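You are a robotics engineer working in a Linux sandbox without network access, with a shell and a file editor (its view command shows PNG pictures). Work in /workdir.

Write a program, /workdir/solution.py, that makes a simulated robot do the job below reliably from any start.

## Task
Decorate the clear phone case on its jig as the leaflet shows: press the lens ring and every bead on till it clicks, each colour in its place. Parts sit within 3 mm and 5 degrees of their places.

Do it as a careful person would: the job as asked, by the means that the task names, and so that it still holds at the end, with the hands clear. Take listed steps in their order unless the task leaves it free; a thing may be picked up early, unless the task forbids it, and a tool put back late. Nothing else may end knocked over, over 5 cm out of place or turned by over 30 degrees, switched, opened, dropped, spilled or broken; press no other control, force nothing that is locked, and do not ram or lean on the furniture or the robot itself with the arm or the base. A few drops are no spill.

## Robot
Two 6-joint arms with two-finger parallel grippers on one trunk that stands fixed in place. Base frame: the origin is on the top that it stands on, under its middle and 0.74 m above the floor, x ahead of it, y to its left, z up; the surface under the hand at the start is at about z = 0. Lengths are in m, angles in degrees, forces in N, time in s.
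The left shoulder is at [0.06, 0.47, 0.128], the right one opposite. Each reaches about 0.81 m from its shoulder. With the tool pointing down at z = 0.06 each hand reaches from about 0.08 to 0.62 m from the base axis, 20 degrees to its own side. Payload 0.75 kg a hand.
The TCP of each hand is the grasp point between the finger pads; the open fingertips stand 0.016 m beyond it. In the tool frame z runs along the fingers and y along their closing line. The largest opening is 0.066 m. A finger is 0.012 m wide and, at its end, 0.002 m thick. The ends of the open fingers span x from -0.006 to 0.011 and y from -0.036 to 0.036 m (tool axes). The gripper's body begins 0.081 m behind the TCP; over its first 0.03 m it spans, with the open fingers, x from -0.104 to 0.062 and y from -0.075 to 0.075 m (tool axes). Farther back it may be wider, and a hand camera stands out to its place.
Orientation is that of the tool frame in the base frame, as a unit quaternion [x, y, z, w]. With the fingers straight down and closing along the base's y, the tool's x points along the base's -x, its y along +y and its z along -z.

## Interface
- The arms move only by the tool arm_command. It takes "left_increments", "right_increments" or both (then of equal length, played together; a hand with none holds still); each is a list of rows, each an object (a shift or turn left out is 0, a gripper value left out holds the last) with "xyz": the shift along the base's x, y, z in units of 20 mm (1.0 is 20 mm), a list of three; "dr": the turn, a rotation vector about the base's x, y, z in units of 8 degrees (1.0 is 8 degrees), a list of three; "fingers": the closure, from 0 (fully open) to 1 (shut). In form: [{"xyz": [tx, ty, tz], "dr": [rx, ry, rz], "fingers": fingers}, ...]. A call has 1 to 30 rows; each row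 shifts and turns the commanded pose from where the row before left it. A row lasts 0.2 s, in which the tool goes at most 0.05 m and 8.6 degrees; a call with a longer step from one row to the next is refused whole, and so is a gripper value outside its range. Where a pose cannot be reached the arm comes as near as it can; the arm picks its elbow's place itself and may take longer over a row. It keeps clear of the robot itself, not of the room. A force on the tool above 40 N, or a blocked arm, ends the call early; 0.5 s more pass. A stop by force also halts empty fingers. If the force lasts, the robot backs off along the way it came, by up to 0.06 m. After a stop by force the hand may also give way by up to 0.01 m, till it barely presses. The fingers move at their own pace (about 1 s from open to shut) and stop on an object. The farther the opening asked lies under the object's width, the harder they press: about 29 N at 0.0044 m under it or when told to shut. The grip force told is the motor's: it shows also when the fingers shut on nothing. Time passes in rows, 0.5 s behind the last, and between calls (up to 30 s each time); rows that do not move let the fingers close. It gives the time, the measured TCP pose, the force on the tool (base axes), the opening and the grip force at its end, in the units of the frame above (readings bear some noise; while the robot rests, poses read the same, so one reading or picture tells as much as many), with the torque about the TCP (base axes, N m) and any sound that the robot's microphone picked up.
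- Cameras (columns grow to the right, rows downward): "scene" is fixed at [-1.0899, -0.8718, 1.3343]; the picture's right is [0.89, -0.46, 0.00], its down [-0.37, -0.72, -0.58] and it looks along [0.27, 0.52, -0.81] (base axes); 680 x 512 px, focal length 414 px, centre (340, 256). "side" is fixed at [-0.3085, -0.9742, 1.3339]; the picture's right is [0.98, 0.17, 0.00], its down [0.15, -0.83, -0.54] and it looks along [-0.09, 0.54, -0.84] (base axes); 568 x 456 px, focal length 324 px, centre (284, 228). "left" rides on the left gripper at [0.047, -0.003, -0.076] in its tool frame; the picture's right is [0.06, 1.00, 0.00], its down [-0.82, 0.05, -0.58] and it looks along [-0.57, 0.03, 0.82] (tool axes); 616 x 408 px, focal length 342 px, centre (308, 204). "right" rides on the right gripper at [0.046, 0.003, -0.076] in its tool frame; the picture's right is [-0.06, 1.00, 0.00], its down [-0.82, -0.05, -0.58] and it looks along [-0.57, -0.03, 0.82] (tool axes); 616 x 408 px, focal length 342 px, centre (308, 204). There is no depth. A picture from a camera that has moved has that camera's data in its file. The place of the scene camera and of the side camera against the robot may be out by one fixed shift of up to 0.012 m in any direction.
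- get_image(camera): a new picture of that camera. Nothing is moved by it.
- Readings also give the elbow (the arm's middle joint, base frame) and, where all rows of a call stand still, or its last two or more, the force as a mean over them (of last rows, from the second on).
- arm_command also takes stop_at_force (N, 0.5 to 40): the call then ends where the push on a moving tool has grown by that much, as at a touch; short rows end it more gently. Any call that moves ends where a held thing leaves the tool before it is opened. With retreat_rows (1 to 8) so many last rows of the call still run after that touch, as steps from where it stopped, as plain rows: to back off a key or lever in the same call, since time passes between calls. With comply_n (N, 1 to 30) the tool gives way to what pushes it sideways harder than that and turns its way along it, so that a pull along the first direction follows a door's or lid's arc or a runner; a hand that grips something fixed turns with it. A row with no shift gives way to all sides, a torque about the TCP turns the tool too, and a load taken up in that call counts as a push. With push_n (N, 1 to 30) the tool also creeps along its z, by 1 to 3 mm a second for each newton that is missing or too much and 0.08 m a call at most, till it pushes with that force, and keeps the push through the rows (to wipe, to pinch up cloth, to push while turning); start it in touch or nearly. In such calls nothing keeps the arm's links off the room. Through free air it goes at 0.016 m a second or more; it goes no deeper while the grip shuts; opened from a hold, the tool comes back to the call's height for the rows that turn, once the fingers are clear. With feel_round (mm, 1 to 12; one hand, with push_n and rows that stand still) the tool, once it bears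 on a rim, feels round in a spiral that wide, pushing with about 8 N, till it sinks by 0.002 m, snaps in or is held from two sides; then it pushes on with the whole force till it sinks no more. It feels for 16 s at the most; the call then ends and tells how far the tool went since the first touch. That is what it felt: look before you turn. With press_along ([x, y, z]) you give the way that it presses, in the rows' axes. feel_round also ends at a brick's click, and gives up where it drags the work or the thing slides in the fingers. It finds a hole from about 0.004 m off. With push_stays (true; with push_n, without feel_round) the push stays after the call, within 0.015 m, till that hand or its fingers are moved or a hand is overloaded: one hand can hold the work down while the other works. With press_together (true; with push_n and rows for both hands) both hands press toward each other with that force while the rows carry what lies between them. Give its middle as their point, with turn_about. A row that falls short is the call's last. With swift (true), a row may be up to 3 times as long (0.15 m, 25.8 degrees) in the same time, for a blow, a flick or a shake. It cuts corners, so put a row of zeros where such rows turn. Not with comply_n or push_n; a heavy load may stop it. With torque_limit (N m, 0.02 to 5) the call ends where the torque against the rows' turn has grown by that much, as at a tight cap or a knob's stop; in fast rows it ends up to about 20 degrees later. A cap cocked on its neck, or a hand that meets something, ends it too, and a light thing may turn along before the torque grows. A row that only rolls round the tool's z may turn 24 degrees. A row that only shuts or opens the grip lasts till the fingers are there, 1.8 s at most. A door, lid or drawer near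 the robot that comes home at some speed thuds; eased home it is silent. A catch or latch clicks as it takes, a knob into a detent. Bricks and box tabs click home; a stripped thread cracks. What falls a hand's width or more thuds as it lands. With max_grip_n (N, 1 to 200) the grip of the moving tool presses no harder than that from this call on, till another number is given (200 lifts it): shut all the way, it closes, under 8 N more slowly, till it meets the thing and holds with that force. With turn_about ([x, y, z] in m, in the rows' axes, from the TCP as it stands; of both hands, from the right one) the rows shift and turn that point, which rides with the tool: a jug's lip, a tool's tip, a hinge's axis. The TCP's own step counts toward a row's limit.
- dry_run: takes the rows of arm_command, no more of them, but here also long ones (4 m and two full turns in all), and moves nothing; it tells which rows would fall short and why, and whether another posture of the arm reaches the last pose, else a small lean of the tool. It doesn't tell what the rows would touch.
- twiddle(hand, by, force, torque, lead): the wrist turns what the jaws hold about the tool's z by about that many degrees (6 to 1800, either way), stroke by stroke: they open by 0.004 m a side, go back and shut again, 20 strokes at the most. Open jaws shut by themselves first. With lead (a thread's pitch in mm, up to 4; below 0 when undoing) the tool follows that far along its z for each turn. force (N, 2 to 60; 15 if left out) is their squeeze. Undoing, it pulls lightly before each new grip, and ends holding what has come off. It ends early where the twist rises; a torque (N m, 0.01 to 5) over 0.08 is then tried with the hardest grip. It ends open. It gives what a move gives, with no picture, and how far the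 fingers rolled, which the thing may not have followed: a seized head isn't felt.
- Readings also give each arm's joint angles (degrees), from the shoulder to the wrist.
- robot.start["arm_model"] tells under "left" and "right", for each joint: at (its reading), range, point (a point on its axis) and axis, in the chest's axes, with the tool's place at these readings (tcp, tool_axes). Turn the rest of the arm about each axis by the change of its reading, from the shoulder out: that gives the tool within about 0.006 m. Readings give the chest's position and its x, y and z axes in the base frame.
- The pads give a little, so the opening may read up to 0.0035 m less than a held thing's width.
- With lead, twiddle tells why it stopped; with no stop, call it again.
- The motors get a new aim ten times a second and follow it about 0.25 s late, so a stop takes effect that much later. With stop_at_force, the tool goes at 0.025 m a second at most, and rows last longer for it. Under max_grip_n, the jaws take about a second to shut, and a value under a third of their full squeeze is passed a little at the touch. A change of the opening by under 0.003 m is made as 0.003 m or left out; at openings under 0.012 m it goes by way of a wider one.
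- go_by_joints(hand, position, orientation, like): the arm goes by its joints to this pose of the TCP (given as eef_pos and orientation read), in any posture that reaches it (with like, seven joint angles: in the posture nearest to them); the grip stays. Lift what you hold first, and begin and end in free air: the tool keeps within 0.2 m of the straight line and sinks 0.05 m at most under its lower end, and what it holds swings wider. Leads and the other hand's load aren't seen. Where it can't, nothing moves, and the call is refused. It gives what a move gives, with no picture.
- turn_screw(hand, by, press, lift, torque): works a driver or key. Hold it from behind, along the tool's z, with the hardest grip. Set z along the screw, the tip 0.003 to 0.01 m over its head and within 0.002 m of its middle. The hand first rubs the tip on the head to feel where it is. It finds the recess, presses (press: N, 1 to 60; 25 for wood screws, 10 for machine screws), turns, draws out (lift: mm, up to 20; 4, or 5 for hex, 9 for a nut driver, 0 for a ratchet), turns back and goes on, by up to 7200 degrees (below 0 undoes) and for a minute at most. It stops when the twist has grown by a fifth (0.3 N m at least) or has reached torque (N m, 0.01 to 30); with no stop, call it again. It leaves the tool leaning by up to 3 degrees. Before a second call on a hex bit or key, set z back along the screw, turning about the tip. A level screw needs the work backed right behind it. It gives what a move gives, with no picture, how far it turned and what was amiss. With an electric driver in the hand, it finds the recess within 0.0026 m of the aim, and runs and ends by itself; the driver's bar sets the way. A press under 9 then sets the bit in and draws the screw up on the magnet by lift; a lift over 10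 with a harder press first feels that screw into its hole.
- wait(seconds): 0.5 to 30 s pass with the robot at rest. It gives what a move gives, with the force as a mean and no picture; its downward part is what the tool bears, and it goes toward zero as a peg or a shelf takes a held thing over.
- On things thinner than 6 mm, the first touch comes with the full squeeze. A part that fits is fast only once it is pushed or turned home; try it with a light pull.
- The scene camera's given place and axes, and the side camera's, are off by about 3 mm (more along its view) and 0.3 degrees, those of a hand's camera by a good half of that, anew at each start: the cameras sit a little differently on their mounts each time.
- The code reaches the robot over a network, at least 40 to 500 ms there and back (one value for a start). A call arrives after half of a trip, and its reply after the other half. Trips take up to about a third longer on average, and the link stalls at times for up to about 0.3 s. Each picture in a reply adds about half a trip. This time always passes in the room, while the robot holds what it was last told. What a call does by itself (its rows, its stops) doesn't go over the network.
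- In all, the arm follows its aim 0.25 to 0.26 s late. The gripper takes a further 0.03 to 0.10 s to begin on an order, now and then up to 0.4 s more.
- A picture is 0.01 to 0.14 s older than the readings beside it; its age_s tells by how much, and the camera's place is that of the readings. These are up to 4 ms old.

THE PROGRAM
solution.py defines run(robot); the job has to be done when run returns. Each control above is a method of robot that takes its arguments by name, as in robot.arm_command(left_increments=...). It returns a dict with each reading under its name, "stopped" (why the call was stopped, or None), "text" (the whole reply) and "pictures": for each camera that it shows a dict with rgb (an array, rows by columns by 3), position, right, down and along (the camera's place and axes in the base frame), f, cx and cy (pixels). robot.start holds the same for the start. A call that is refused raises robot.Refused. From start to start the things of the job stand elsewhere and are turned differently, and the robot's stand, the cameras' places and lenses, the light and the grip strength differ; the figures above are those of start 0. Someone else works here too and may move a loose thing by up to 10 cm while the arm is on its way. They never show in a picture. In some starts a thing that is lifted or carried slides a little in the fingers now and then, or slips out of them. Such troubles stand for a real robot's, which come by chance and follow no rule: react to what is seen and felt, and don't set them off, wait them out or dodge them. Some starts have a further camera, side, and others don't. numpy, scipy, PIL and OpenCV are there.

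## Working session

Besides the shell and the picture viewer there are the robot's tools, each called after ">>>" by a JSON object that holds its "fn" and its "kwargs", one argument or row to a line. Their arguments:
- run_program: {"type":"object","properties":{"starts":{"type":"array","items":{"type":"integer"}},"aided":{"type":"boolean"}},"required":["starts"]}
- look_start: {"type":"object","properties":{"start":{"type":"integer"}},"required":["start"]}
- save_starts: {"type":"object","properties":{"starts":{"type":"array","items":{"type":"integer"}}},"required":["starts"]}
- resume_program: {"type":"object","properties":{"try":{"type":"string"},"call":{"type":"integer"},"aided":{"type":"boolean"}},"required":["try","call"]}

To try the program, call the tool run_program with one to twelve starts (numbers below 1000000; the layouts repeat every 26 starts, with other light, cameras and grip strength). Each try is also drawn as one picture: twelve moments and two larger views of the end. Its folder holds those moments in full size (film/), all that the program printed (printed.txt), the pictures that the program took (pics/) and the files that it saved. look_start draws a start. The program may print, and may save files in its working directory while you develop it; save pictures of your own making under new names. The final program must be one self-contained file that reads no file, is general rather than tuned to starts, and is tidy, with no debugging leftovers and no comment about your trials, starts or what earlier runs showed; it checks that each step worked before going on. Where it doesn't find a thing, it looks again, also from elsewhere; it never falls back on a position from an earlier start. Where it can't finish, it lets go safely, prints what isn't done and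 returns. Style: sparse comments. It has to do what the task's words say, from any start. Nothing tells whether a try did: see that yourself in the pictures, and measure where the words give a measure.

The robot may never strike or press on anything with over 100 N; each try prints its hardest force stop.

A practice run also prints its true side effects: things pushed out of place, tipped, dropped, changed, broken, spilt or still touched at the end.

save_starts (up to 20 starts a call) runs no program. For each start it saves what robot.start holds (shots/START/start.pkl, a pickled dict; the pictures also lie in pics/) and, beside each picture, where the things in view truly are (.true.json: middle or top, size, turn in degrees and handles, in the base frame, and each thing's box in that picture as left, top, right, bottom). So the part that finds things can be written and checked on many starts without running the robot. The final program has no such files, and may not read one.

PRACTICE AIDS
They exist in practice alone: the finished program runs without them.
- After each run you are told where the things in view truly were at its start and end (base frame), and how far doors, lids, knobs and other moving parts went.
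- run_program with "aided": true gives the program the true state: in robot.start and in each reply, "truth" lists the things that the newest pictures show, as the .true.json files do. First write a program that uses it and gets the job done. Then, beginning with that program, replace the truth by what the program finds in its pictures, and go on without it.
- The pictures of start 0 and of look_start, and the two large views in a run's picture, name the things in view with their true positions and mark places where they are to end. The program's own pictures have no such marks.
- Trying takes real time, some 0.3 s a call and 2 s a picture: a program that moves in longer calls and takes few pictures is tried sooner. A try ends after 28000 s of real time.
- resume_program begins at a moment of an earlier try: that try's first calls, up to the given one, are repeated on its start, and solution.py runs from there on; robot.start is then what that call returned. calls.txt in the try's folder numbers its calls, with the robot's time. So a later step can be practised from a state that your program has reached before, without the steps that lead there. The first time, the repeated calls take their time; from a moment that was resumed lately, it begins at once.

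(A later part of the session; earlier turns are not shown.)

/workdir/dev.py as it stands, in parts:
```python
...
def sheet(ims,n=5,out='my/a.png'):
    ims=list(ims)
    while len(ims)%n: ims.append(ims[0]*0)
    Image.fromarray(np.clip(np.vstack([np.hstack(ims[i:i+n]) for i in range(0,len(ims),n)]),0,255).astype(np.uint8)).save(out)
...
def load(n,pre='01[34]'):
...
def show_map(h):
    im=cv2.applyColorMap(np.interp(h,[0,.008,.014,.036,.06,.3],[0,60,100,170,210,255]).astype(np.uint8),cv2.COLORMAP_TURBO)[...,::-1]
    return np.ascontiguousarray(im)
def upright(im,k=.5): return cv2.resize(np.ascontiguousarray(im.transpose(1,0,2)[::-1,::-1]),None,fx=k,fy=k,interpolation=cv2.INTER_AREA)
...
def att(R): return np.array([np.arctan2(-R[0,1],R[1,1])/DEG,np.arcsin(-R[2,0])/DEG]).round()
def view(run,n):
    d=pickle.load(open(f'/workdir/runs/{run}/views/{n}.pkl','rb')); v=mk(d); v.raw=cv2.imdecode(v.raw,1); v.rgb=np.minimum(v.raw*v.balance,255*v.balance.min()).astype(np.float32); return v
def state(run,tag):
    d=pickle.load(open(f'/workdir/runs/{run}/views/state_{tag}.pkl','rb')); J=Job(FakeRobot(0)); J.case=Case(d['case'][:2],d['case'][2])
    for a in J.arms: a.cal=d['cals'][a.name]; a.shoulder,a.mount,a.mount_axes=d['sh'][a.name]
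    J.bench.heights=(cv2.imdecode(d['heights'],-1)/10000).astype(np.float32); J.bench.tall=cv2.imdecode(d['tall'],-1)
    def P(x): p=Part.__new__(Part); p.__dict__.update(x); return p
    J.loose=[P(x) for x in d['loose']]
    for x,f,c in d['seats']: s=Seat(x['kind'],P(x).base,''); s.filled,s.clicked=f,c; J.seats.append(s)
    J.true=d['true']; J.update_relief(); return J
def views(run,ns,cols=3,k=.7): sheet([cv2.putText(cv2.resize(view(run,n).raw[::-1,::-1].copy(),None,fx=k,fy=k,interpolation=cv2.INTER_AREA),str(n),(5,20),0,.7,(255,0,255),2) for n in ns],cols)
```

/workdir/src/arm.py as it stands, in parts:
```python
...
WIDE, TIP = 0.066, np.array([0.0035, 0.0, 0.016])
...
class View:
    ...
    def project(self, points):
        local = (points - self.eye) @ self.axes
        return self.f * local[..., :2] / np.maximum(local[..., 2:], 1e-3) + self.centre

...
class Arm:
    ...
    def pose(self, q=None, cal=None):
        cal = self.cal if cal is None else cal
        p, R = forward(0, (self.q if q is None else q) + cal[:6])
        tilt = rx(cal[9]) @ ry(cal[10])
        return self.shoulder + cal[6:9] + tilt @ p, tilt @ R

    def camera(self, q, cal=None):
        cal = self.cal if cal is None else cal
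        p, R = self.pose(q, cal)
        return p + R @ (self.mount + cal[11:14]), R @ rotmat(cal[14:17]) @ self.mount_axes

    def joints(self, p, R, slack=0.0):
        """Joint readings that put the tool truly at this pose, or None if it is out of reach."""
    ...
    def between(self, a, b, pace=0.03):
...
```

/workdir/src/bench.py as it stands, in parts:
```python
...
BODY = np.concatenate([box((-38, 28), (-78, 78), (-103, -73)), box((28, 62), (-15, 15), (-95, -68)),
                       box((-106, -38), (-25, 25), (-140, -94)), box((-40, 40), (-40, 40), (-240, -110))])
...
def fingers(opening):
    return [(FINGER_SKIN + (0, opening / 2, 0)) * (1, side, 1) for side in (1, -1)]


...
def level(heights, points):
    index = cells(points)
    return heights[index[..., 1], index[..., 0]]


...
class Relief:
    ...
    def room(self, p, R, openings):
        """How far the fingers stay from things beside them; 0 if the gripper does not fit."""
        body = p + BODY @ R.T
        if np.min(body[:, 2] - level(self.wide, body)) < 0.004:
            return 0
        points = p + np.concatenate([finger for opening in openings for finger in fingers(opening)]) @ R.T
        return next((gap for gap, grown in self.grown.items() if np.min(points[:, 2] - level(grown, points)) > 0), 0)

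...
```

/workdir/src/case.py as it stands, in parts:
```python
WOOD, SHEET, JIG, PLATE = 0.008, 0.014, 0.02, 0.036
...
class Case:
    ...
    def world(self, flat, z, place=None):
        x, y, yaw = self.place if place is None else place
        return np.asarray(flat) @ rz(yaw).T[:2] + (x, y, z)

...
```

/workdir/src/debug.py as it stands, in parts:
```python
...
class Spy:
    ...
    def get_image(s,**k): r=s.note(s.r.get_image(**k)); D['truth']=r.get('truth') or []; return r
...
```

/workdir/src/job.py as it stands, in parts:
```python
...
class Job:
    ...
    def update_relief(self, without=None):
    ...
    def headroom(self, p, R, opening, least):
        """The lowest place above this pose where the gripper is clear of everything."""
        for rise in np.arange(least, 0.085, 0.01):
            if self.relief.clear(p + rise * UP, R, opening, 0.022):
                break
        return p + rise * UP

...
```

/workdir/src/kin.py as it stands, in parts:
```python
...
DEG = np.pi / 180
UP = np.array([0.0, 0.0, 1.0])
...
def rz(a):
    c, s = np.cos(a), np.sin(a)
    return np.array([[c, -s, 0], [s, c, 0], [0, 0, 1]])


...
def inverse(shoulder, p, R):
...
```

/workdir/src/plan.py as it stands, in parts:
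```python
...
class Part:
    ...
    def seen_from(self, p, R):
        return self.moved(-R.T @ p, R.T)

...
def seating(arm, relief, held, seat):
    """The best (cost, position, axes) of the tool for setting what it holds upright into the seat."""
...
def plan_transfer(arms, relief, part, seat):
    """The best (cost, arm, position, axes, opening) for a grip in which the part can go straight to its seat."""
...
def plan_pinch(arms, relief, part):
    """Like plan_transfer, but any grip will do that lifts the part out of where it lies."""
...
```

View /workdir/start0/pics/000_side.png

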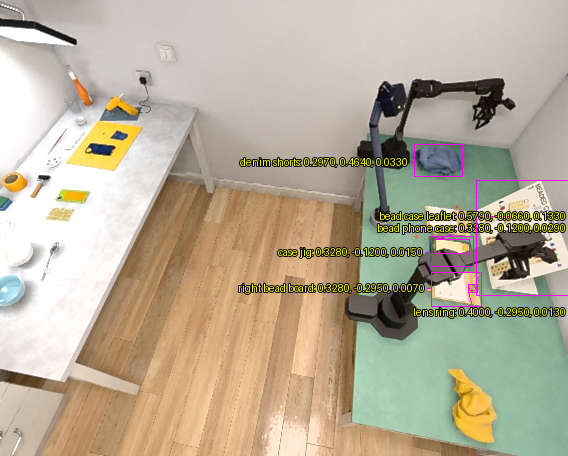

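```bash
cd /workdir && cat > z1.py <<'E'
from dev import *
J=state('016_start3',100); arm=[a for a in J.arms if a.name=='left'][0]; J.arms=[arm]+[a for a in J.arms if a is not arm]
part=J.loose[-1]; seat=[s for s in J.seats if not s.filled][0]
J.update_relief(part); plan=plan_transfer(J.arms,J.relief,part,seat); _,a,p,R,o=plan; print(a.name,p,att(R))
held=part.seen_from(p,R); s=seating(a,J.relief,held,seat); print(s[1],att(s[2]))
q0=a.joints(J.headroom(p,R,0.0126,0.03),R); q1=a.joints(J.headroom(s[1],s[2],0.0126,0.025),s[2]); print(q0/DEG,q1/DEG)
def clr(p,R,o):
    P=np.concatenate([BODY,*fingers(o),[TIP+0.008*UP]]); pts=p+P@R.T; d=pts[:,2]-level(J.relief.wide,pts); i=d.argmin(); return d[i]*1000,pts[i]*1000,P[i]*1000
for lift in (0,4,8,14,25):
    r=np.array([0,-lift*DEG,0,0,0,0]); st=[q0,q0+r,q1+r,q1]
    path=[q for u,v in zip(st,st[1:]) for q in a.between(u,v,.02)]
    c=[clr(*a.pose(q),0.0126) for q in path]; i=np.argmin([x[0] for x in c]); print(lift,i,len(path),c[i],att(a.pose(path[i])[1]))
sheet([upright(show_map(J.relief.heights),.6)],1)
E
python3 z1.py
```

```text
left [0.36 0.31 0.02] [-85. -36.]
[ 0.3  -0.02  0.05] [15. 54.]
[-43.04  22.67 102.7   23.2   81.43  28.99] [ -82.6    44.74   64.6    53.37   82.11 -114.84]
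0 18 22 (np.float64(5.997535840008429), array([327.78,  10.96,  55.14]), array([ 8.5, -7.8, 16. ])) [11. 48.]
4 21 24 (np.float64(-777.9201724355333), array([ 75.09, -30.22, 222.08]), array([  40.,   40., -240.])) [15. 53.]
8 24 27 (np.float64(-777.9201724355333), array([ 75.09, -30.22, 222.08]), array([  40.,   40., -240.])) [15. 53.]
14 29 32 (np.float64(-777.9201724355333), array([ 75.09, -30.22, 222.08]), array([  40.,   40., -240.])) [15. 53.]
25 36 39 (np.float64(-776.4707751247564), array([ 75.04, -29.95, 223.53]), array([  40.,   40., -240.])) [15. 53.]
```

View /workdir/my/a.png

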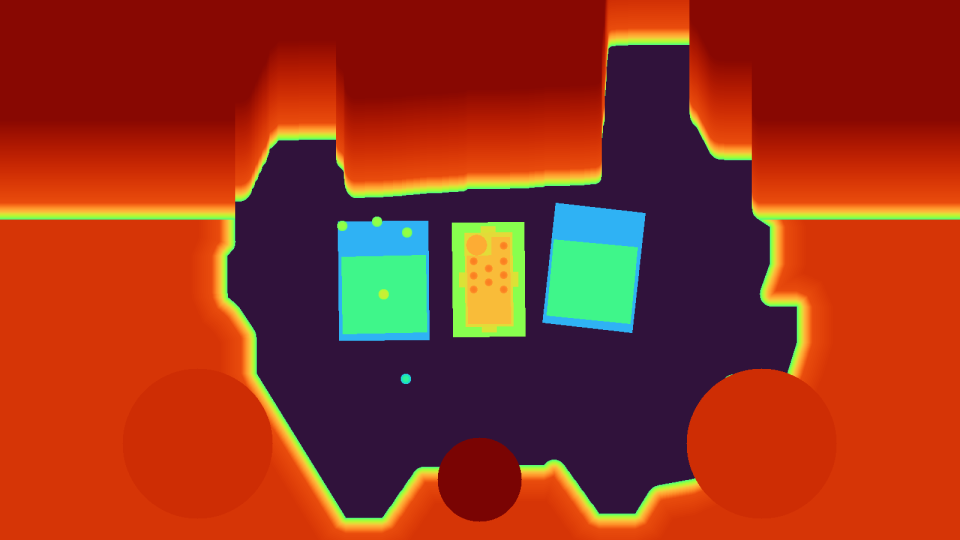

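```bash
cd /workdir && awk '$1>=955 && $1<=979' runs/016_start3/log.txt | head -14 | cut -c1-200; echo; awk '($1>=270 && $1<=292) || ($1>=458 && $1<=476)' runs/016_start5/log.txt | cut -c1-260; echo; grep -n -B8 -A2 -m1 "stretched" runs/016_start5/log.txt | cut -c1-330
```

```text
 955 1664 1625    settle 0 [ 0.6 -0.7  3.5] 0.2
 960 1668 1628    settle 5 [ 0.5 -0.5 -0.2] 0.2
 962 1672 1632   held [ 9.5  0.  17.4] [53.9 -0. ] w 0.0126 v179 0.91 [0.  0.  0.1]
 964 1677 1639   grip v180 [ 9.5 -0.  17.4] [53.5 -0.1] [0.33, 0.22, 0.27, 0.2, 0.13, 0.16] att [14.7 53.2] err [-0.4  0.1  0.6] tilt 1
 971 1684 1648    settle 6 [ 0.3 -0.2  1. ] 0.5
 972 1688 1656    wiggle 0.0012 [ 0.4 -0.2  1.6] 0.0126
 975 1693 1665    ! None ['heard: snap']
 976 1694 1668    press 17 [-40.3 -25.3  35.2]
 979 1699 1674 == yellow bead 13 from the lens end
 979 1699 1674    TROUBLE travel there is no free way for the arm  v180 0.16 [0.1 0.5 1.1]
 979 1699 1674    TROUBLE travel there is no free way for the arm  v180 0.16 [0.1 0.5 1.1]
 979 1699 1674    TROUBLE travel there is no free way for the arm  v180 0.16 [0.1 0.5 1.1]
 979 1699 1674    TROUBLE travel there is no free way for the arm  v180 0.16 [0.1 0.5 1.1]
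 979 1699 1674    TROUBLE travel there is no free way for the arm  v180 0.16 [0.1 0.5 1.1]

 270  516  533 == red bead 4 from the lens end
 275  531  544  inspect left [77.1 73.8  6.9] [ 90.  114.5]  v57:0.89/89 v58:0.77/89 err [ 0.  -0.2 -0.1] tilt 90
 275  531  544  pick left att [114.5 -36. ] 24 cost 5.0 [ -44.   22.  112.  -39.   16. -117.]
 284  546  558    settle 5 [ 1.6 -2.1  5.6] 2.0
 286  548  561    ! stopped in row 1 (left hand): the force on the tool passed its limit at 43 N (the readings are from after the stop); the commanded pose is now the measured one []
 286  548  561    TROUBLE settle the left arm stopped short  v57:0.89/89 v58:0.77/89 v59 0.77 [0.3 0.7 0.1]
 291  558  570  inspect left [-124.5  159.3    6.9] [ 90.  -94.2]  v60:0.94/96 v61:0.90/89 err [-0.4  1.5 -0.1] tilt 90
 291  558  570  pick left att [-94.2 -42. ] 24 cost 3.4 [-75.  34.  94.  20.  91.  16.]
 464  835  867    settle 5 [-10.1  -4.9   0.5] 5.6
 473  844  879    ! stopped in row 1 (left hand): the force on the tool passed its limit at 42 N (the readings are from after the stop); the commanded pose is now the measured one []
 473  844  879    TROUBLE settle the left arm stopped short  v76:0.89/89 v77:0.74/92 v78 0.80 [-0.5 -0.2 -0.1]

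147- 584 1054 1070   grip v96 [ 8.9 -0.1 18.1] [47.7 -0.4] [0.52, 0.37, 0.42, 0.27, 0.47, 0.1] att [-15.4  47. ] err [-0.4 -0.5  0.5] tilt 1
148- 593 1065 1082    settle 8 [ 0.1 -0.3 -1.3] 0.8
149- 594 1069 1090    wiggle 0.0012 [ 0.2 -0.1  1.8] 0.0127
150- 597 1074 1099    ! None ['heard: snap']
151- 598 1075 1102    press 17 [-5.9 -0.2 35.8]
152- 600 1079 1104 == yellow bead 8 from the lens end
153- 606 1097 1120  inspect left [ 92.  125.4  14.7] [  90.  -130.9]  v97:0.88/85 v98:0.77/89 err [ 0.5  0.2 -0.3] tilt 90
154- 606 1097 1120  pick left att [-130.9  -24. ] 24 cost 3.5 [-54.  36.  81.  31.  71.  68.]
155: 607 1099 1121    ! None ['left hand out of reach, approached as far as the arm can: row 1 (row 1: the arm is stretched; short by 0.004 m and 1.0 degrees)']
156- 607 1099 1121    TROUBLE travel the left arm stopped short  v97:0.88/85 v98:0.77/89 v98 0.34 [-0.2  0.1  4.7]
157- 607 1099 1121    TROUBLE recover a straight move is out of reach  v97:0.88/85 v98:0.77/89 v98 0.34 [-0.2  0.1  4.7]
```

```bash
cd /workdir && awk '($1>=448 && $1<=458)' runs/016_start5/log.txt | cut -c1-260; cat > z1.py <<'E'
from dev import *
for n in (57,58,59,76,77,78,97,98):
    v=view('016_start5',n); print(n,v.name,v.q/DEG,v.tool[0],att(v.tool[1]))
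views('016_start5',[57,58,59,76,77,78])
for n in range(3):
    S=pickle.load(open(f'shots/{n}/start.pkl','rb')); print(S['arm_model']['left']['range'])
E
python3 z1.py; grep " cal " runs/016_start5/log.txt
```

```text
 451  813  847   sits green bead 5 from the lens end False v75 0.11 [-3.3 -2.3  2. ] 3
 455  821  854  inspect left [ 59.9 194.2  14.8] [ 90.  120.3]  v76:0.89/89 v77:0.74/92 err [ 1.1  0.2 -0.2] tilt 90
 455  821  855  PINCH 8.4
 455  821  855  pick left att [-0. -0.] 27 cost None [-40.  21. 102.   7.  56. -39.]
57 left [ -42.6    22.06   89.82  -10.96   55.77 -123.37] [0.42 0.11 0.09] [ 90. -20.]
58 left [ -68.36   27.18   90.36   44.7    62.19 -141.44] [0.37 0.08 0.07] [51. 24.]
59 left [ -43.7    20.13  110.73  -34.14   19.25 -122.55] [0.42 0.1  0.04] [114. -36.]
76 left [-53.39  13.87 102.98  27.75  63.9   90.39] [0.38 0.2  0.09] [-152.  -19.]
77 left [-64.87  29.72  90.34  40.3   86.38 -48.68] [0.36 0.17 0.07] [-23.   4.]
78 left [-39.72  19.41 100.06   3.56  61.55 -36.02] [0.4  0.21 0.05] [-2. -3.]
97 left [-35.18  23.75  85.88 -10.62  69.7  -89.84] [0.44 0.17 0.09] [ 61. -17.]
98 left [ -47.79   54.2    32.61   14.69  110.38 -164.23] [0.46 0.11 0.09] [119.  19.]
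[[-175.0, 175.0], [-104.0, 70.0], [0.0, 0.0], [2.0, 178.0], [-175.0, 175.0], [-105.0, 126.0], [-175.0, 175.0]]
[[-175.0, 175.0], [-104.0, 70.0], [0.0, 0.0], [2.0, 178.0], [-175.0, 175.0], [-105.0, 126.0], [-175.0, 175.0]]
[[-175.0, 175.0], [-104.0, 70.0], [0.0, 0.0], [2.0, 178.0], [-175.0, 175.0], [-105.0, 126.0], [-175.0, 175.0]]
  23   45   47 cal right [0.1 0.1 0.1 0.1 0.1 0.1 0.2 0.2 0.1] [-0.   0.4 -0.2 -4.  -1.  -0.1] [-0.  -0.   0.2]
  54  102   96 cal left [0.2 0.2 0.2 0.2 0.3 0.2 0.2 0.2 0.3] [ 0.5  0.2 -0.2 -6.3  1.1 -0.3] [28.2  4.   1.1]
```

View /workdir/my/a.png

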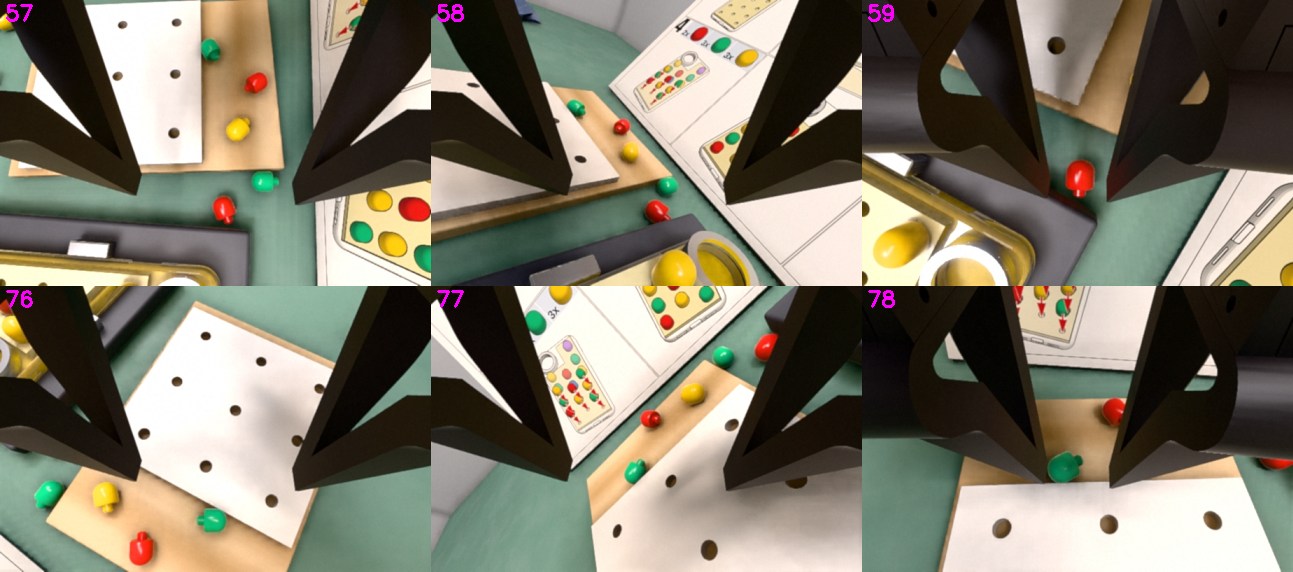

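```bash
cd /workdir && cat > z1.py <<'E'
from dev import *
import json
for n in range(26):
    T={}
    for f in glob.glob(f'shots/{n}/pics/*.true.json'):
        d=json.load(open(f))
        for t in (d if isinstance(d,list) else d.get('things',d)): T[t['name']]=t
    t=T.get('bead case leaflet'); c=T['bead phone case']
    print(n,{k:v for k,v in t.items() if k not in('name','box')},c['centre'][1])
J=state('016_start5',77); print(J.case.place,J.true)
arm=[a for a in J.arms if a.name=='left'][0]; part=J.loose[-1]; J.update_relief(part); pl=plan_pinch([arm],J.relief,part); _,a,p,R,o=pl; print(p,att(R))
b=p+BODY@R.T; d=b[:,2]-level(J.relief.wide,b); i=d.argmin(); print(d[i],b[i],BODY[i])
print([(x,round(float(level(J.relief.heights,np.array([x,p[1]]))),3)) for x in np.arange(.44,.56,.01).round(2).tolist()])
E
python3 z1.py; ls runs/016_start5 runs/016_start5/film
```

```text
0 {'centre': [0.579, -0.066, 0.133], 'size': [0.42, 0.193, 0.265], 'yaw': -88.0, 'tilt': 0, 'foot_top_z': [0.0, 0.265]} -0.12
1 {'centre': [0.591, 0.056, 0.133], 'size': [0.42, 0.193, 0.265], 'yaw': -83.0, 'tilt': 0, 'foot_top_z': [0.0, 0.265]} 0.03
runs/016_start5:
calls.txt
film
film.png
log.txt
pics
printed.txt
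solution.py
views

runs/016_start5/film:
00_0s.png
01_45s.png
02_88s.png
03_114s.png
04_175s.png
05_253s.png
06_356s.png
07_499s.png
08_692s.png
09_813s.png
10_960s.png
11_1099s.pngTraceback (most recent call last):
  File "/workdir/z1.py", line 9, in <module>
    print(n,{k:v for k,v in t.items() if k not in('name','box')},c['centre'][1])
                            ^^^^^^^
AttributeError: 'NoneType' object has no attribute 'items'
```

```bash
cd /workdir && sed -i "s/    print(n,{k:v for k,v in t.items.*/    print(n,t and (t['centre'][:2],t['yaw']),c['centre'][1],end=' | ')/" z1.py && python3 z1.py
```

```text
0 ([0.579, -0.066], -88.0) -0.12 | 1 ([0.591, 0.056], -83.0) 0.03 | 2 None -0.07 | 3 ([0.579, 0.009], -87.0) -0.02 | 4 ([0.591, -0.124], -90.0) -0.12 | 5 ([0.564, 0.102], -91.0) 0.03 | 6 ([0.564, -0.118], -89.0) -0.07 | 7 ([0.591, 0.07], -86.0) -0.02 | 8 None -0.07 | 9 ([0.57, 0.072], -88.0) 0.08 | 10 None -0.07 | 11 ([0.573, 0.057], -87.0) 0.03 | 12 ([0.586, 0.003], -89.0) -0.07 | 13 None -0.02 | 14 ([0.59, -0.055], -93.0) -0.02 | 15 ([0.577, -0.099], -94.0) -0.07 | 16 None -0.07 | 17 ([0.586, -0.039], -85.0) -0.07 | 18 ([0.586, 0.102], -91.0) 0.08 | 19 ([0.56, 0.077], -92.0) 0.03 | 20 ([0.585, -0.033], -90.0) -0.02 | 21 ([0.589, 0.02], -95.0) -0.02 | 22 ([0.589, -0.115], -89.0) -0.07 | 23 ([0.58, -0.111], -85.0) -0.07 | 24 ([0.59, 0.008], -85.0) 0.08 | 25 ([0.581, 0.064], -89.0) 0.03 | [ 0.34  0.02 -0.02] [0.328, 0.03, 0.029]
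[0.41 0.21 0.03] [-0. -0.]
0.02835562388559945 [0.52 0.19 0.12] [-0.11 -0.03 -0.09]
[(0.44, 0.008), (0.45, 0.008), (0.46, 0.0), (0.47, 0.0), (0.48, 0.0), (0.49, 0.024), (0.5, 0.04), (0.51, 0.056), (0.52, 0.072), (0.53, 0.088), (0.54, 0.104), (0.55, 0.12), (0.56, 0.136)]
```

View /workdir/runs/016_start5/film/09_813s.png

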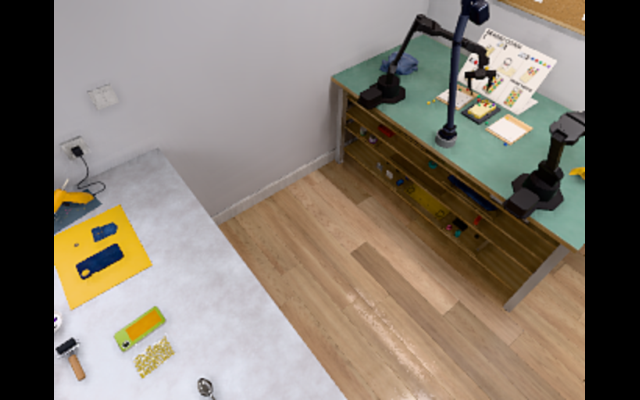

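```bash
cd /workdir && awk '($1>=292 && $1<=452) || ($1>=474 && $1<=520)' runs/016_start5/log.txt | cut -c1-170; awk '$1<270' runs/016_start5/log.txt | grep -E "settle| pick" | cut -c1-120 | tail -22
```

```text
 300  572  580    settle 5 [0.4 4.3 5.5] 3.6
 310  583  587    settle 10 [-0.   1.2  0.7] 0.9
 312  586  590   held [ 7.2  0.  17.3] [47.2 -0. ] w 0.0127 v62 0.92 [0.3 0.5 0. ]
 314  592  598   grip v63 [ 7.2 -0.2 17.3] [46.7  0.6] [0.51, 0.38, 0.51, 0.25, 0.43, 0.04] att [-118.4   45. ] err [-0.5  1.2  1. ] tilt 2
 323  604  614    settle 8 [ 0.9  3.1 -1.5] 5.6
 324  608  621    wiggle 0.0012 [-0.3 -0.6  3.2] 0.0125
 333  618  635    settle 8 [ 0.1  0.7 -0.2] 2.1
 334  622  643    wiggle 0.002 [-0.1 -0.1  1.9] 0.0125
 338  628  654    press 17 [18.  -0.1 37.7]
 344  640  665   sits red bead 4 from the lens end True v65 0.86 [ 0.3 -0.4  1.7] 2
 356  658  684    settle 10 [-0.1  0.9 -1.1] 1.5
 362  668  700    press 27 [16.5  2.1 54.9]
 367  676  707   sits red bead 4 from the lens end True v67 0.49 [ 0.3 -0.1  1.9] 0
 379  694  718    settle 10 [-0.1  0.7  1. ] 0.7
 386  705  735    press 31 [16.   2.8 53.2]
 391  712  741   sits red bead 4 from the lens end True v69 0.73 [-0.8  0.3  1.7] 2
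 403  729  752    settle 10 [-0.5  0.9 -0.2] 0.5
 405  733  758    ! None ['heard: snap']
 406  734  760    press 12 [17.6  1.  50.9]
 408  738  763 == green bead 5 from the lens end
 412  745  769  inspect left [ 38.8 257.1   6.8] [ 90.  -87.9]  v70:0.89/89 v71:0.74/93 err [ 0.7  0.3 -0.2] tilt 90
 412  745  769  pick left att [-87.9 -24. ] 24 cost 5.9 [-44.  24. 103.  24.  71.  36.]
 421  759  779    settle 5 [-2.3  0.8  0.3] 0.8
 426  764  783    settle 5 [-0.7  0.3  0.1] 0.4
 428  769  787   held [ 9.2  0.  16.2] [65.9  0. ] w 0.0125 v72 0.80 [ 0.1  0.3 -0.1]
 430  776  796   grip v73 [ 9.5 -0.2 16.4] [65.1  0.3] [0.52, 0.41, 0.5, 0.35, 0.44, 0.48] att [-88.6  60.8] err [ 0.2  0.9 -0. ] tilt 5
 439  787  814    settle 8 [-0.1  6.6 -3.6] 14.8
 440  791  821    wiggle 0.0012 [-1.8  1.5  0.8] 0.0123
 444  797  832    press 17 [ 4.6 25.9 36.6]
 451  813  847   sits green bead 5 from the lens end False v75 0.11 [-3.3 -2.3  2. ] 3
 478  854  887  inspect left [-3.6 20.8 42.7] [ 90.  -86.4]  v79:0.90/87 v80:0.75/90 err [ 0.2 -0.  -0.3] tilt 90
 478  854  887  pick right att [93.6 40. ] 24 cost 4.8 [ 53.  32.  86.  48.  39. -70.]
 486  875  900    settle 3 [0.9 0.5 0.8] 0.4
 488  877  901    settle 2 [-0.1 -0.4 -0.6] 0.5
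 490  881  907   held [-2.6  0.  17.3] [  50.4 -180. ] w 0.0127 v81 0.70 [ 0.2 -0.2  0.1]
 492  887  914   grip v82 [-2.2  0.  17.5] [ 50.  179.6] [0.37, 0.35, 0.33, 0.38, 0.39, 0.31] att [165.1 -50.7] err [0.1 0.5 1. ] tilt 0
 495  892  919    settle 2 [0.4 0.2 0.7] 0.7
 496  896  926    wiggle 0.0012 [ 0.5 -0.7  1.8] 0.0125
 499  901  934    ! None ['heard: snap']
 500  902  935    press 17 [ 6.9 24.6 35.7]
 502  906  941 == yellow bead 6 from the lens end
 508  919  952  inspect right [  50.5 -125.8   14.5] [105.7  -3.9]  v83:0.84/137 v84:0.79/105 v85:0.79/106 err [-0.7 -0.7  0.1] tilt 106
 508  919  952  PINCH 10.3
 508  919  952  pick right att [180.  15.] 23 cost None [  44.   41.   67.   15.   84. -139.]
 512  926  957    settle 0 [-0.1 -0.1  0.2] 0.7
 514  928  958    settle 2 [-0.1 -0.1 -0.3] 0.6
 516  932  962   held [-1.1  0.  13.6] [  90.3 -180. ] w 0.0127 v86 0.81 [0.1 0.3 0.1]
 518  938  968    settle 0 [0.7 0.2 0.4] 1.0
 520  942  970  laid [  24.1 -340.7    7.7] [106.1   0.4]
  86  161  154    settle 9 [-0.3  0.3  0.1] 0.2
  94  175  171    settle 3 [ 0.1 -0.   0.3] 0.2
 117  226  223    settle 8 [-0.1  0.3  0.3] 0.2
 128  253  253  pick right att [180.  -0.] 23 cost None [  67.   24.   98.    4.   59. -113.]
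 132  263  260    settle 0 [0.2 0.8 1.8] 0.9
 137  268  264    settle 5 [ 0.2  0.6 -0.1] 0.8
 142  281  277    settle 1 [-0.8 -0.9 -0.4] 0.4
 149  292  288  pick right att [  0.7 -42. ] 24 cost 3.4 [19. 36. 89. 16. 96. 15.]
 154  306  297    settle 0 [ 1.2 -0.6  4. ] 0.6
 157  309  300    settle 3 [0.1 0.2 0.5] 0.8
 170  330  327    settle 8 [-0.2 -0.9 -2.6] 0.7
 180  345  345    settle 8 [-0.4 -0.2 -0.9] 0.2
 192  371  373  pick right att [120. -36.] 19 cost 6.7 [ 76.  34.  86. -20.  88. -37.]
 197  384  382    settle 1 [ 0.6 -0.2 -0.5] 1.0
 200  387  386    settle 3 [-0.3  0.3  0.4] 0.9
 213  408  410    settle 8 [-0.7 -0.2 -2.4] 0.6
 225  432  441  pick right att [-66.7 -36. ] 24 cost 3.4 [ 20.  27. 101.  46.  63.  64.]
 230  442  448    settle 1 [0.7 0.5 1.6] 0.4
 232  444  450    settle 2 [-0.3 -0.3  0.1] 0.7
 239  460  466    settle 2 [ 0.3 -0.1 -0.9] 0.6
 247  472  484    settle 6 [ 0.1 -0.5 -0.5] 0.4
 265  507  522    settle 5 [-0.3  0.4 -0.4] 0.9
```

```bash
cd /workdir && cp solution.py keep_debug016.py && cat > solution.py <<'E'
def run(robot):
    print(robot.start['text'][:900])
    r=robot.get_image(camera='left')
    print(robot.dry_run(left_increments=[{'xyz':[0,0,0]}])['text'][:600])
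    print(robot.wait(seconds=0.5)['text'][:400])
E
```

```text
(no output)
```

>>> {"fn": "resume_program", "kwargs": {
  "try": "016_start5",
  "call": 285,
  "aided": true
}}

```text
start 5: the program ran to its end; ended at 549 s after 3 calls; force stops 0; side effects: case jig is still touched; picture: runs/017_start5/film.png
truly, at the start (base frame, m): lens ring middle [0.4, -0.145, 0.013], turned -90.0 degrees; green bead middle [0.398, -0.191, 0.015], turned 25.0 degrees; green bead middle [0.274, -0.045, 0.007], turned -121.0 degrees; green bead middle [0.433, 0.123, 0.007], turned -87.0 degrees; red bead middle [0.406, 0.102, 0.007], turned 25.0 degrees; green bead middle [0.366, 0.289, 0.007], turned 3.0 degrees; yellow bead middle [0.376, -0.097, 0.016], turned 85.0 degrees; yellow bead middle [0.413, 0.158, 0.015], turned -41.0 degrees; red bead middle [0.424, 0.195, 0.015], turned 125.0 degrees; green bead middle [0.388, 0.222, 0.015], turned -148.0 degrees; right bead board middle [0.328, -0.145, 0.007], turned -90.0 degrees; bead phone case middle [0.328, 0.03, 0.029], turned -90.0 degrees; case jig middle [0.328, 0.03, 0.015], turned -90.0 degrees; left bead board middle [0.34, 0.198, 0.007], turned -85.0 degrees; bead case leaflet middle [0.564, 0.102, 0.133], turned -91.0 degrees
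truly, at the end (base frame, m): lens ring middle [0.386, 0.05, 0.036], turned -91.0 degrees; yellow bead middle [0.358, 0.055, 0.041], turned 92.0 degrees; red bead middle [0.406, 0.102, 0.007], turned 25.0 degrees; yellow bead middle [0.413, 0.158, 0.015], turned -41.0 degrees; case jig middle [0.328, 0.03, 0.015], turned -90.0 degrees; left bead board middle [0.34, 0.198, 0.007], turned -85.0 degrees; bead phone case middle [0.328, 0.03, 0.029], turned -90.0 degrees; bead case leaflet middle [0.564, 0.102, 0.133], turned -91.0 degrees; yellow backdrop cloth middle [0.332, -0.608, 0.027], its own corners [[0.269, -0.503, 0.001], [0.334, -0.564, 0.001], [0.393, -0.661, 0.029], [0.371, -0.554, 0.017]], 18% lying open; right bead board middle [0.328, -0.145, 0.007], turned -90.0 degrees; lens board middle [0.098, 0.185, -0.136], turned -90.0 degrees; cloth tray middle [0.138, -0.42, -0.125], turned -90.0 degrees; round tape measure middle [0.068, 0.06, -0.253], turned -90.0 degrees
clock: 546.7
left_eef_pos: [0.391, 0.1032, 0.018]
left_orientation: [0.769, -0.559, 0.275, 0.144]
left_wrist_force: [-10.4, 18.3, 29.1]
left_ft_torque: [-0.42, 0.52, -0.56]
left_width: 0.0256
left_grasp_force: 1.7
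left_joint angles: [43.1, 21.3, 0.0, 112.2, 45.5, 17.0, 110.6]
left_elbow: [0.18, 0.358, 0.3859]
right_eef_pos: [0.2633, -0.4845, 0.2503]
right_orientation: [-0.004, 0.999, 0.035, 0.0]
right_wrist_force: [4.0, 0.7, 2.8]
right_ft_torque: [-0.03, -0.15, 0.0]
right_width: 0.0
right_grasp_force: 18.5
right_joint angles: [-7.9, -28.9, 0.0, 113.2, 4.0, 96.3, -8.1]
right_elbow: [-0.0321, -0.457, 0.4189]
left joints allow a turn about the tool's z of: [280.0, -60.0]
chest position: [0.0, 0.0001, 0.128]
chest axes: [[1.0, 0.0, 0.0004], [0.0, 1.0, 0.0001], [-0.0004, -0.0001, 1.0]]
every row is in reach
clock: 548.8
left_eef_pos: [0.391, 0.1032, 0.018]
left_orientation: [0.769, -0.559, 0.275, 0.144]
left_wrist_force: [-11.6, 17.3, 29.9]
left_mean force: [-10.89, 18.07, 29.84]
left_ft_torque: [-0.44, 0.5, -0.57]
left_width: 0.0256
left_grasp_force: 2.0
left_joint angles: [43.1, 21.3, 0.0, 112.2, 45.5, 17.0, 110.5]
left_elbow: [0.18, 0.358, 0.3859]
right_eef_pos: [0.2633, -0.4845, 0.2503]
right_ori
```

```bash
cd /workdir && ls runs/017_start5/pics | tail -3; cat > z1.py <<'E'
from dev import *
J=state('016_start5',58); a=[a for a in J.arms if a.name=='left'][0]; part=J.loose[-1]; seat=[s for s in J.seats if not s.filled][0]
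J.update_relief(part); pl=plan_transfer([a],J.relief,part,seat); _,a,p,R,o=pl
rel=lambda p:(p-J.case.world((0,0),0))@rz(J.case.place[2])*1000
print(pl[0],att(R),o,J.relief.room(p,R,(0.0134,o)),J.case.place)
for f in fingers(o):
    P=rel(p+f@R.T); m=P[:,2]<20; i=P[m,1].argmin(); print(P[m][i])
import json
f=sorted(glob.glob('runs/017_start5/pics/*left.png'))[-1]; d=json.load(open(f[:-4]+'.json')); print(d)
im=np.array(Image.open(f).convert('RGB')); 
v=view('016_start5',59)
def dr(v,im):
    im=cv2.resize(im,None,fx=2,fy=2,interpolation=cv2.INTER_CUBIC)
    for z in (0,JIG):
        P=J.case.world([(x,0.06) for x in np.arange(0,.096,.005)]+[(0.095,y) for y in np.arange(0.02,.06,.005)],z)
        for u in v.project(P)*2+.5: cv2.circle(im,(int(u[0]),int(u[1])),2,(255,0,255) if z else (0,255,255),-1)
    return im[::-1,::-1][300:816,300:950]
q=inverse(a.shoulder,np.array([0.391,0.1032,0.018]),Rotation.from_quat([0.769,-0.559,0.275,0.144]).as_matrix()); print(q/DEG)
w=view('016_start5',59); w.eye,w.axes=a.camera(q); pp,RR=a.pose(q)
for f in fingers(0.0256):
    P=rel(pp+f@RR.T); m=P[:,2]<21; i=P[m,1].argmin(); print(P[m][i])
sheet([dr(v,v.raw),dr(w,im)],2)
E
python3 z1.py
```

```text
328_left.json
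328_left.png
5.047780407480193 [115. -36.] 0.024399999999999998 0.002 [ 0.34  0.02 -0.02]
[67.15 62.76  7.6 ]
[90.5  73.97  7.6 ]
{'position': [0.3852, 0.1078, 0.1077], 'right': [-0.9239, -0.3794, -0.0507], 'down': [-0.379, 0.9253, -0.0171], 'along': [0.0534, 0.0034, -0.9985], 'f': 341.6, 'cx': 308.0, 'cy': 204.0, 'age_s': 0.034}
[ -43.14   21.3   112.24  -45.3    16.91 -110.78]
[68.61 61.56 18.49]
[93.1  73.15 18.26]
```

View /workdir/my/a.png

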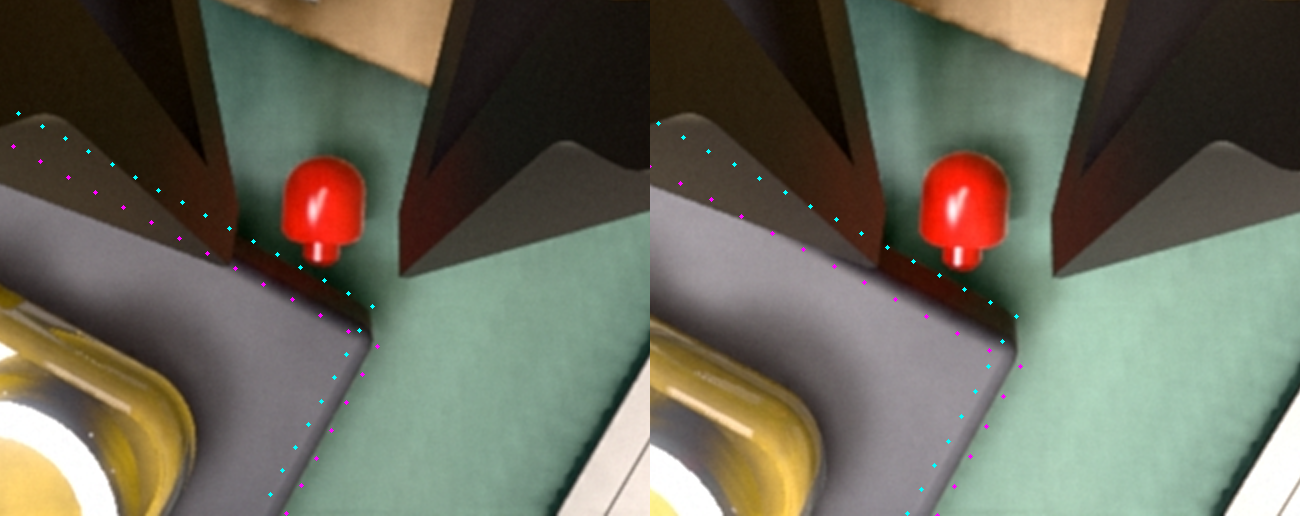

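```bash
cd /workdir && awk '($1>=70 && $1<=92) || ($1>=628 && $1<=648)' runs/016_start0/log.txt | cut -c1-150; grep -B14 "does not go in" runs/016_start0/log.txt | cut -c1-150; echo; grep -E "==|PINCH|laid|inspect" runs/016_start12/log.txt | awk '{print}' | sed -n 60,84p | cut -c1-130
```

```text
  73  119  123  inspect right [  72.4 -174.6   12.4] [0. 0.]  v33:0.97/1 v34:0.88/0 v35:0.86/0 err [ 0.4  0.4 -0.6] tilt 0
  73  119  124  pick right att [-30.  -0.] 45 cost 2.6 [ 25.  16. 110.   4.  54.  57.]
  77  127  129    settle 0 [ 0.  -0.5  1.1] 0.3
  78  127  129    settle 1 [ 0.  -0.6 -0.7] 0.7
  80  131  133   held [ 3.4  0.  16.6] [  0.6 180. ] w 0.0332 v36 0.78 [ 0.1 -0.1  0.3]
  83  138  143   grip v37 [ 3.6 -0.4 16.7] [   1.9 -177.2] [0.27, 0.25, 0.13, 0.26, 0.17, 0.18] att [165.1  -1.3] err [-0.   0.   0.3] tilt 1
  86  142  148    settle 2 [0.2 0.2 0.3] 0.5
  87  146  155    wiggle 0.0012 [0.7 0.1 0. ] 0.0332
  91  152  165    ! stopped in row 2 (right hand): the force on the tool passed its limit at 40 N (the readings are from after the stop); the commande
  91  152  165    TROUBLE press the right arm stopped short  v33:0.97/1 v34:0.88/0 v35:0.86/0 v37 0.18 [-1.2 -0.6  0.4]
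 629 1041 1072   held [ 8.8  0.  15.6] [65.8 -0. ] w 0.0126 v111 0.77 [0.1 0.1 0.2]
 631 1047 1079   grip v112 [ 9.2  0.1 14.3] [65.1  0.1] [0.5, 0.32, 0.33, 0.25, 0.65, 0.1] att [ 0.5 65.2] err [-1.   0.1  0.2] tilt 1
 638 1054 1086    settle 6 [ 0.2  0.3 -0.6] 0.8
 639 1058 1093    wiggle 0.0012 [ 2.  -0.7  4.8] 0.0126
 643 1062 1097    settle 3 [-0.1 -0.4 -1.1] 0.4
 644 1065 1105    wiggle 0.002 [-0.5  0.3  1.5] 0.0126
 647 1070 1117    ! stopped in row 3 (right hand): the force on the tool passed its limit at 44 N (the readings are from after the stop); the commande
 647 1070 1117    TROUBLE press the right arm stopped short  v109:0.95/88 v110:0.87/90 v112 0.10 [-0.   0.1  1.6]
 840 1370 1428    settle 5 [-0.4 -0.2  1.3] 1.3
 843 1372 1430    settle 3 [0.1 0.1 0.1] 0.4
 845 1376 1434   held [ 8.2  0.  17.6] [47.7  0. ] w 0.0126 v138 0.85 [-0.2  0.2  0.1]
 848 1384 1444   grip v139 [ 9.   0.2 16.5] [48.   0.2] [0.35, 0.33, 0.23, 0.1, 0.47, 0.1] att [-16.   46.7] err [-0.2  0.3 -0.4] tilt 2
 857 1392 1454    settle 8 [-0.8 -0.8  3. ] 1.6
 858 1396 1461    wiggle 0.0012 [ 0.2 -0.3  1.6] 0.0124
 860 1399 1467    ! None ['heard: snap']
 861 1400 1469    press 13 [-52.4   0.2  36.3]
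 864 1406 1475 == red bead 14 from the lens end
 868 1414 1482  inspect left [ 56.3 206.9  14.8] [ 90.  160.3]  v140:0.95/89 v141:0.89/89 err [ 0.4  0.2 -0.2] tilt 90
 868 1414 1482  pick left att [160.3 -30. ] 24 cost 3.9 [-58.  24. 104.  37.  33. 114.]
 878 1429 1494    settle 5 [ 3.8 -0.6 -1.7] 5.4
 888 1437 1500    settle 10 [ 1.6 -0.7  1.3] 6.2
 890 1440 1503   held [ 6.3  0.  17.3] [53.7  0. ] w 0.0126 v142 0.69 [ 0.6 -0.3  0.2]
 890 1440 1503    TROUBLE insert the part does not go in  v140:0.95/89 v141:0.89/89 v142 0.69 [ 0.6 -0.3  0.2]

 976 1442 1508  PINCH 6.2
 993 1465 1529  laid [ -3.9 354.2   7.9] [ 146.3 -170.3]
1000 1474 1539  inspect left [ -3.9 353.9   7.9] [ 147.4 -172.4]  v146:0.92/145 v147:0.86/147 v148:0.66/147 err [3.3 1.  0.8] tilt
1000 1474 1539  PINCH 7.0
1020 1501 1564  laid [ -1.9 354.3   8.2] [ 147.7 -170.6]
1020 1501 1564 == red bead 10 from the lens end
1025 1511 1572  inspect left [ 89.1 199.7  15. ] [ 90.  -83.9]  v150:0.93/87 v151:0.90/89 err [ 1.8 -0.1 -0. ] tilt 90
1051 1549 1624 == green bead 11 from the lens end
1057 1562 1636  inspect left [ -2.  353.7   8.2] [ 147.2 -170.7]  v154:0.85/146 v155:0.79/147 v156:0.76/147 err [3.2 0.8 1.1] tilt
1057 1562 1636  PINCH 6.0
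1086 1600 1669  laid [ -1.5 353.8   8.5] [ 146.9 -170.1]
1093 1609 1679  inspect left [ -1.6 353.4   7.9] [ 147.5 -173.1]  v158:0.94/144 v159:0.84/147 v160:0.65/148 err [3.6 1.5 0.8] tilt
1093 1609 1679  PINCH 6.8
1108 1630 1699  laid [ -3.  354.    7.8] [ 147.9 -169.8]
1115 1639 1708  inspect left [ -2.7 353.6   8. ] [ 147.1 -172.5]  v162:0.92/145 v163:0.86/147 v164:0.77/147 err [3.5 0.7 0.9] tilt
1115 1639 1709  PINCH 6.9
1135 1666 1734  laid [ -2.  353.8   7.9] [ 146.7 -171.6]
1142 1676 1744  inspect left [ -1.2 353.3   7.7] [ 145.4 -172.8]  v166:0.88/144 v167:0.72/145 v168:0.64/145 err [3.1 1.4 0.6] tilt
1142 1676 1744  PINCH 6.9
1156 1698 1764  laid [ -2.5 354.2   7.8] [ 145.1 -172.7]
1163 1709 1774  inspect left [ -2.  354.2   7.7] [ 145.7 -172.5]  v170:0.89/146 v171:0.75/146 v172:0.69/146 err [3.3 1.4 0.6] tilt
1163 1709 1775  PINCH 6.9
1179 1732 1796  laid [ -2.8 354.5   7.5] [ 145.5 -172.6]
1186 1742 1805  inspect left [ -2.4 354.4   7.8] [ 145.6 -172.8]  v174:0.88/150 v175:0.71/146 v176:0.67/146 err [2.9 1.5 0.6] tilt
1186 1742 1805  PINCH 6.9
```

```bash
cd /workdir && grep -E "sits.*False" runs/016_start12/log.txt | cut -c1-140; grep -E "== green" runs/016_start12/log.txt | cut -c1-80; tail -3 runs/016_start12/log.txt | cut -c1-100; grep -B12 -m1 "cannot get" runs/016_start2/log.txt | cut -c1-150;  grep -A8 "cannot get" runs/016_start2/log.txt | tail -9 | cut -c1-150; cat > z1.py <<'E'
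from dev import *
ims=[]
for r,ns in (('016_start2',(202,203,204)),('016_start1',(102,103,104)),('016_start3',(47,48,49)),('016_start4',(76,77,78))):
    ims+=[cv2.putText(cv2.resize(view(r,n).raw[::-1,::-1][60:360,110:510].copy(),None,fx=1,fy=1,interpolation=cv2.INTER_AREA),str(n),(5,20),0,.7,(255,0,255),2) for n in ns]
sheet(ims,3)
E
python3 z1.py
```

```text
1785 2600 2605   sits green bead 9 from the lens end False v257 0.00 [0. 0. 0.] 0
1789 2605 2609   sits green bead 11 from the lens end False v259 0.00 [0. 0. 0.] 0
 285  434  491 == green bead 3 from the lens end
 455  678  745 == green bead 5 from the lens end
 771 1146 1230 == green bead 9 from the lens end
1051 1549 1624 == green bead 11 from the lens end
1524 2231 2270 == green bead 15 from the lens end
1789 2605 2609 == green bead 3 from the lens end
1789 2605 2609 == green bead 5 from the lens end
1789 2605 2609 == green bead 9 from the lens end
1832 2668 2671 == green bead 11 from the lens end
1862 2713 2724 == green bead 15 from the lens end
1867 2727 2733   sits red bead 14 from the lens end True v270 0.78 [-1.2  1.4 -0.1] 2
1867 2727 2733   sits green bead 15 from the lens end True v270 0.68 [-0.1 -1.1 -1.2] 6
1868 2732 2736 END ++++++++++++++++
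1076 1982 1870  pick left att [-75.6 -42. ] 24 cost 3.4 [-75.  39.  83.   0.  99.   0.]
1080 1988 1875    settle 0 [ 0.9 -0.   2. ] 0.3
1081 1989 1875    settle 1 [0.6 0.5 0.5] 0.2
1083 1992 1878   held [ 8.3 -0.  17.6] [47.9 -0. ] w 0.0126 v200 0.81 [-0.3  0.2  0.1]
1085 1998 1885   grip v201 [ 8.2 -0.2 17.6] [47.5  0.4] [0.45, 0.23, 0.35, 0.23, 0.45, 0.07] att [14.3 47.5] err [ 0.2 -0.1  0.6] tilt 1
1094 2006 1897    settle 8 [ 0.4 -0.   0.1] 0.3
1095 2010 1903    wiggle 0.0012 [ 1.  -0.7  1.6] 0.0126
1098 2014 1910    ! None ['heard: snap']
1099 2015 1912    press 17 [-52.3  -0.   36.6]
1102 2021 1917 == red bead 14 from the lens end
1108 2036 1929  inspect left [-4.9 67.5  9.6] [43.5 15.8]  v202:0.79/137 v203:0.71/46 v204:0.67/44 err [ 0.6 -0.9 -0. ] tilt 47
1108 2036 1930  PINCH None
1108 2036 1930    TROUBLE fetch the fingers cannot get at the part  v202:0.79/137 v203:0.71/46 v204:0.67/44 v204 0.40 [0.6 0.3 5.2]
1138 2098 1986    TROUBLE fetch the fingers cannot get at the part  v217:0.80/51 v218:0.61/48 v219:0.65/47 v219 0.40 [-0.7 -0.1  2.9]
1144 2113 1998  inspect left [-7.5 67.2  7.2] [ 136.2 -163.1]  v220:0.76/135 v221:0.63/46 v222:0.62/136 err [ 1.  -0.3  0.9] tilt 47
1144 2113 1998  PINCH 12.1
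1144 2113 1998  pick left att [ 90. -15.] 26 cost None [ -58.   34.   81.  -10.   51. -143.]
1151 2128 2009    settle 2 [-0.   1.1  3.8] 0.8
1156 2132 2012    settle 5 [ 0.2  0.6 -0.3] 0.1
1158 2136 2017   held [ 3.7 -2.7  8.9] [138.4 -90.5] w 0.0152 v223 0.69 [0.3 0.  0. ]
1160 2142 2023    settle 0 [ 1.7  2.8 -0.5] 0.5
1162 2146 2025  laid [-176.3  211.5    6.8] [ 136.4 -163.8]
```

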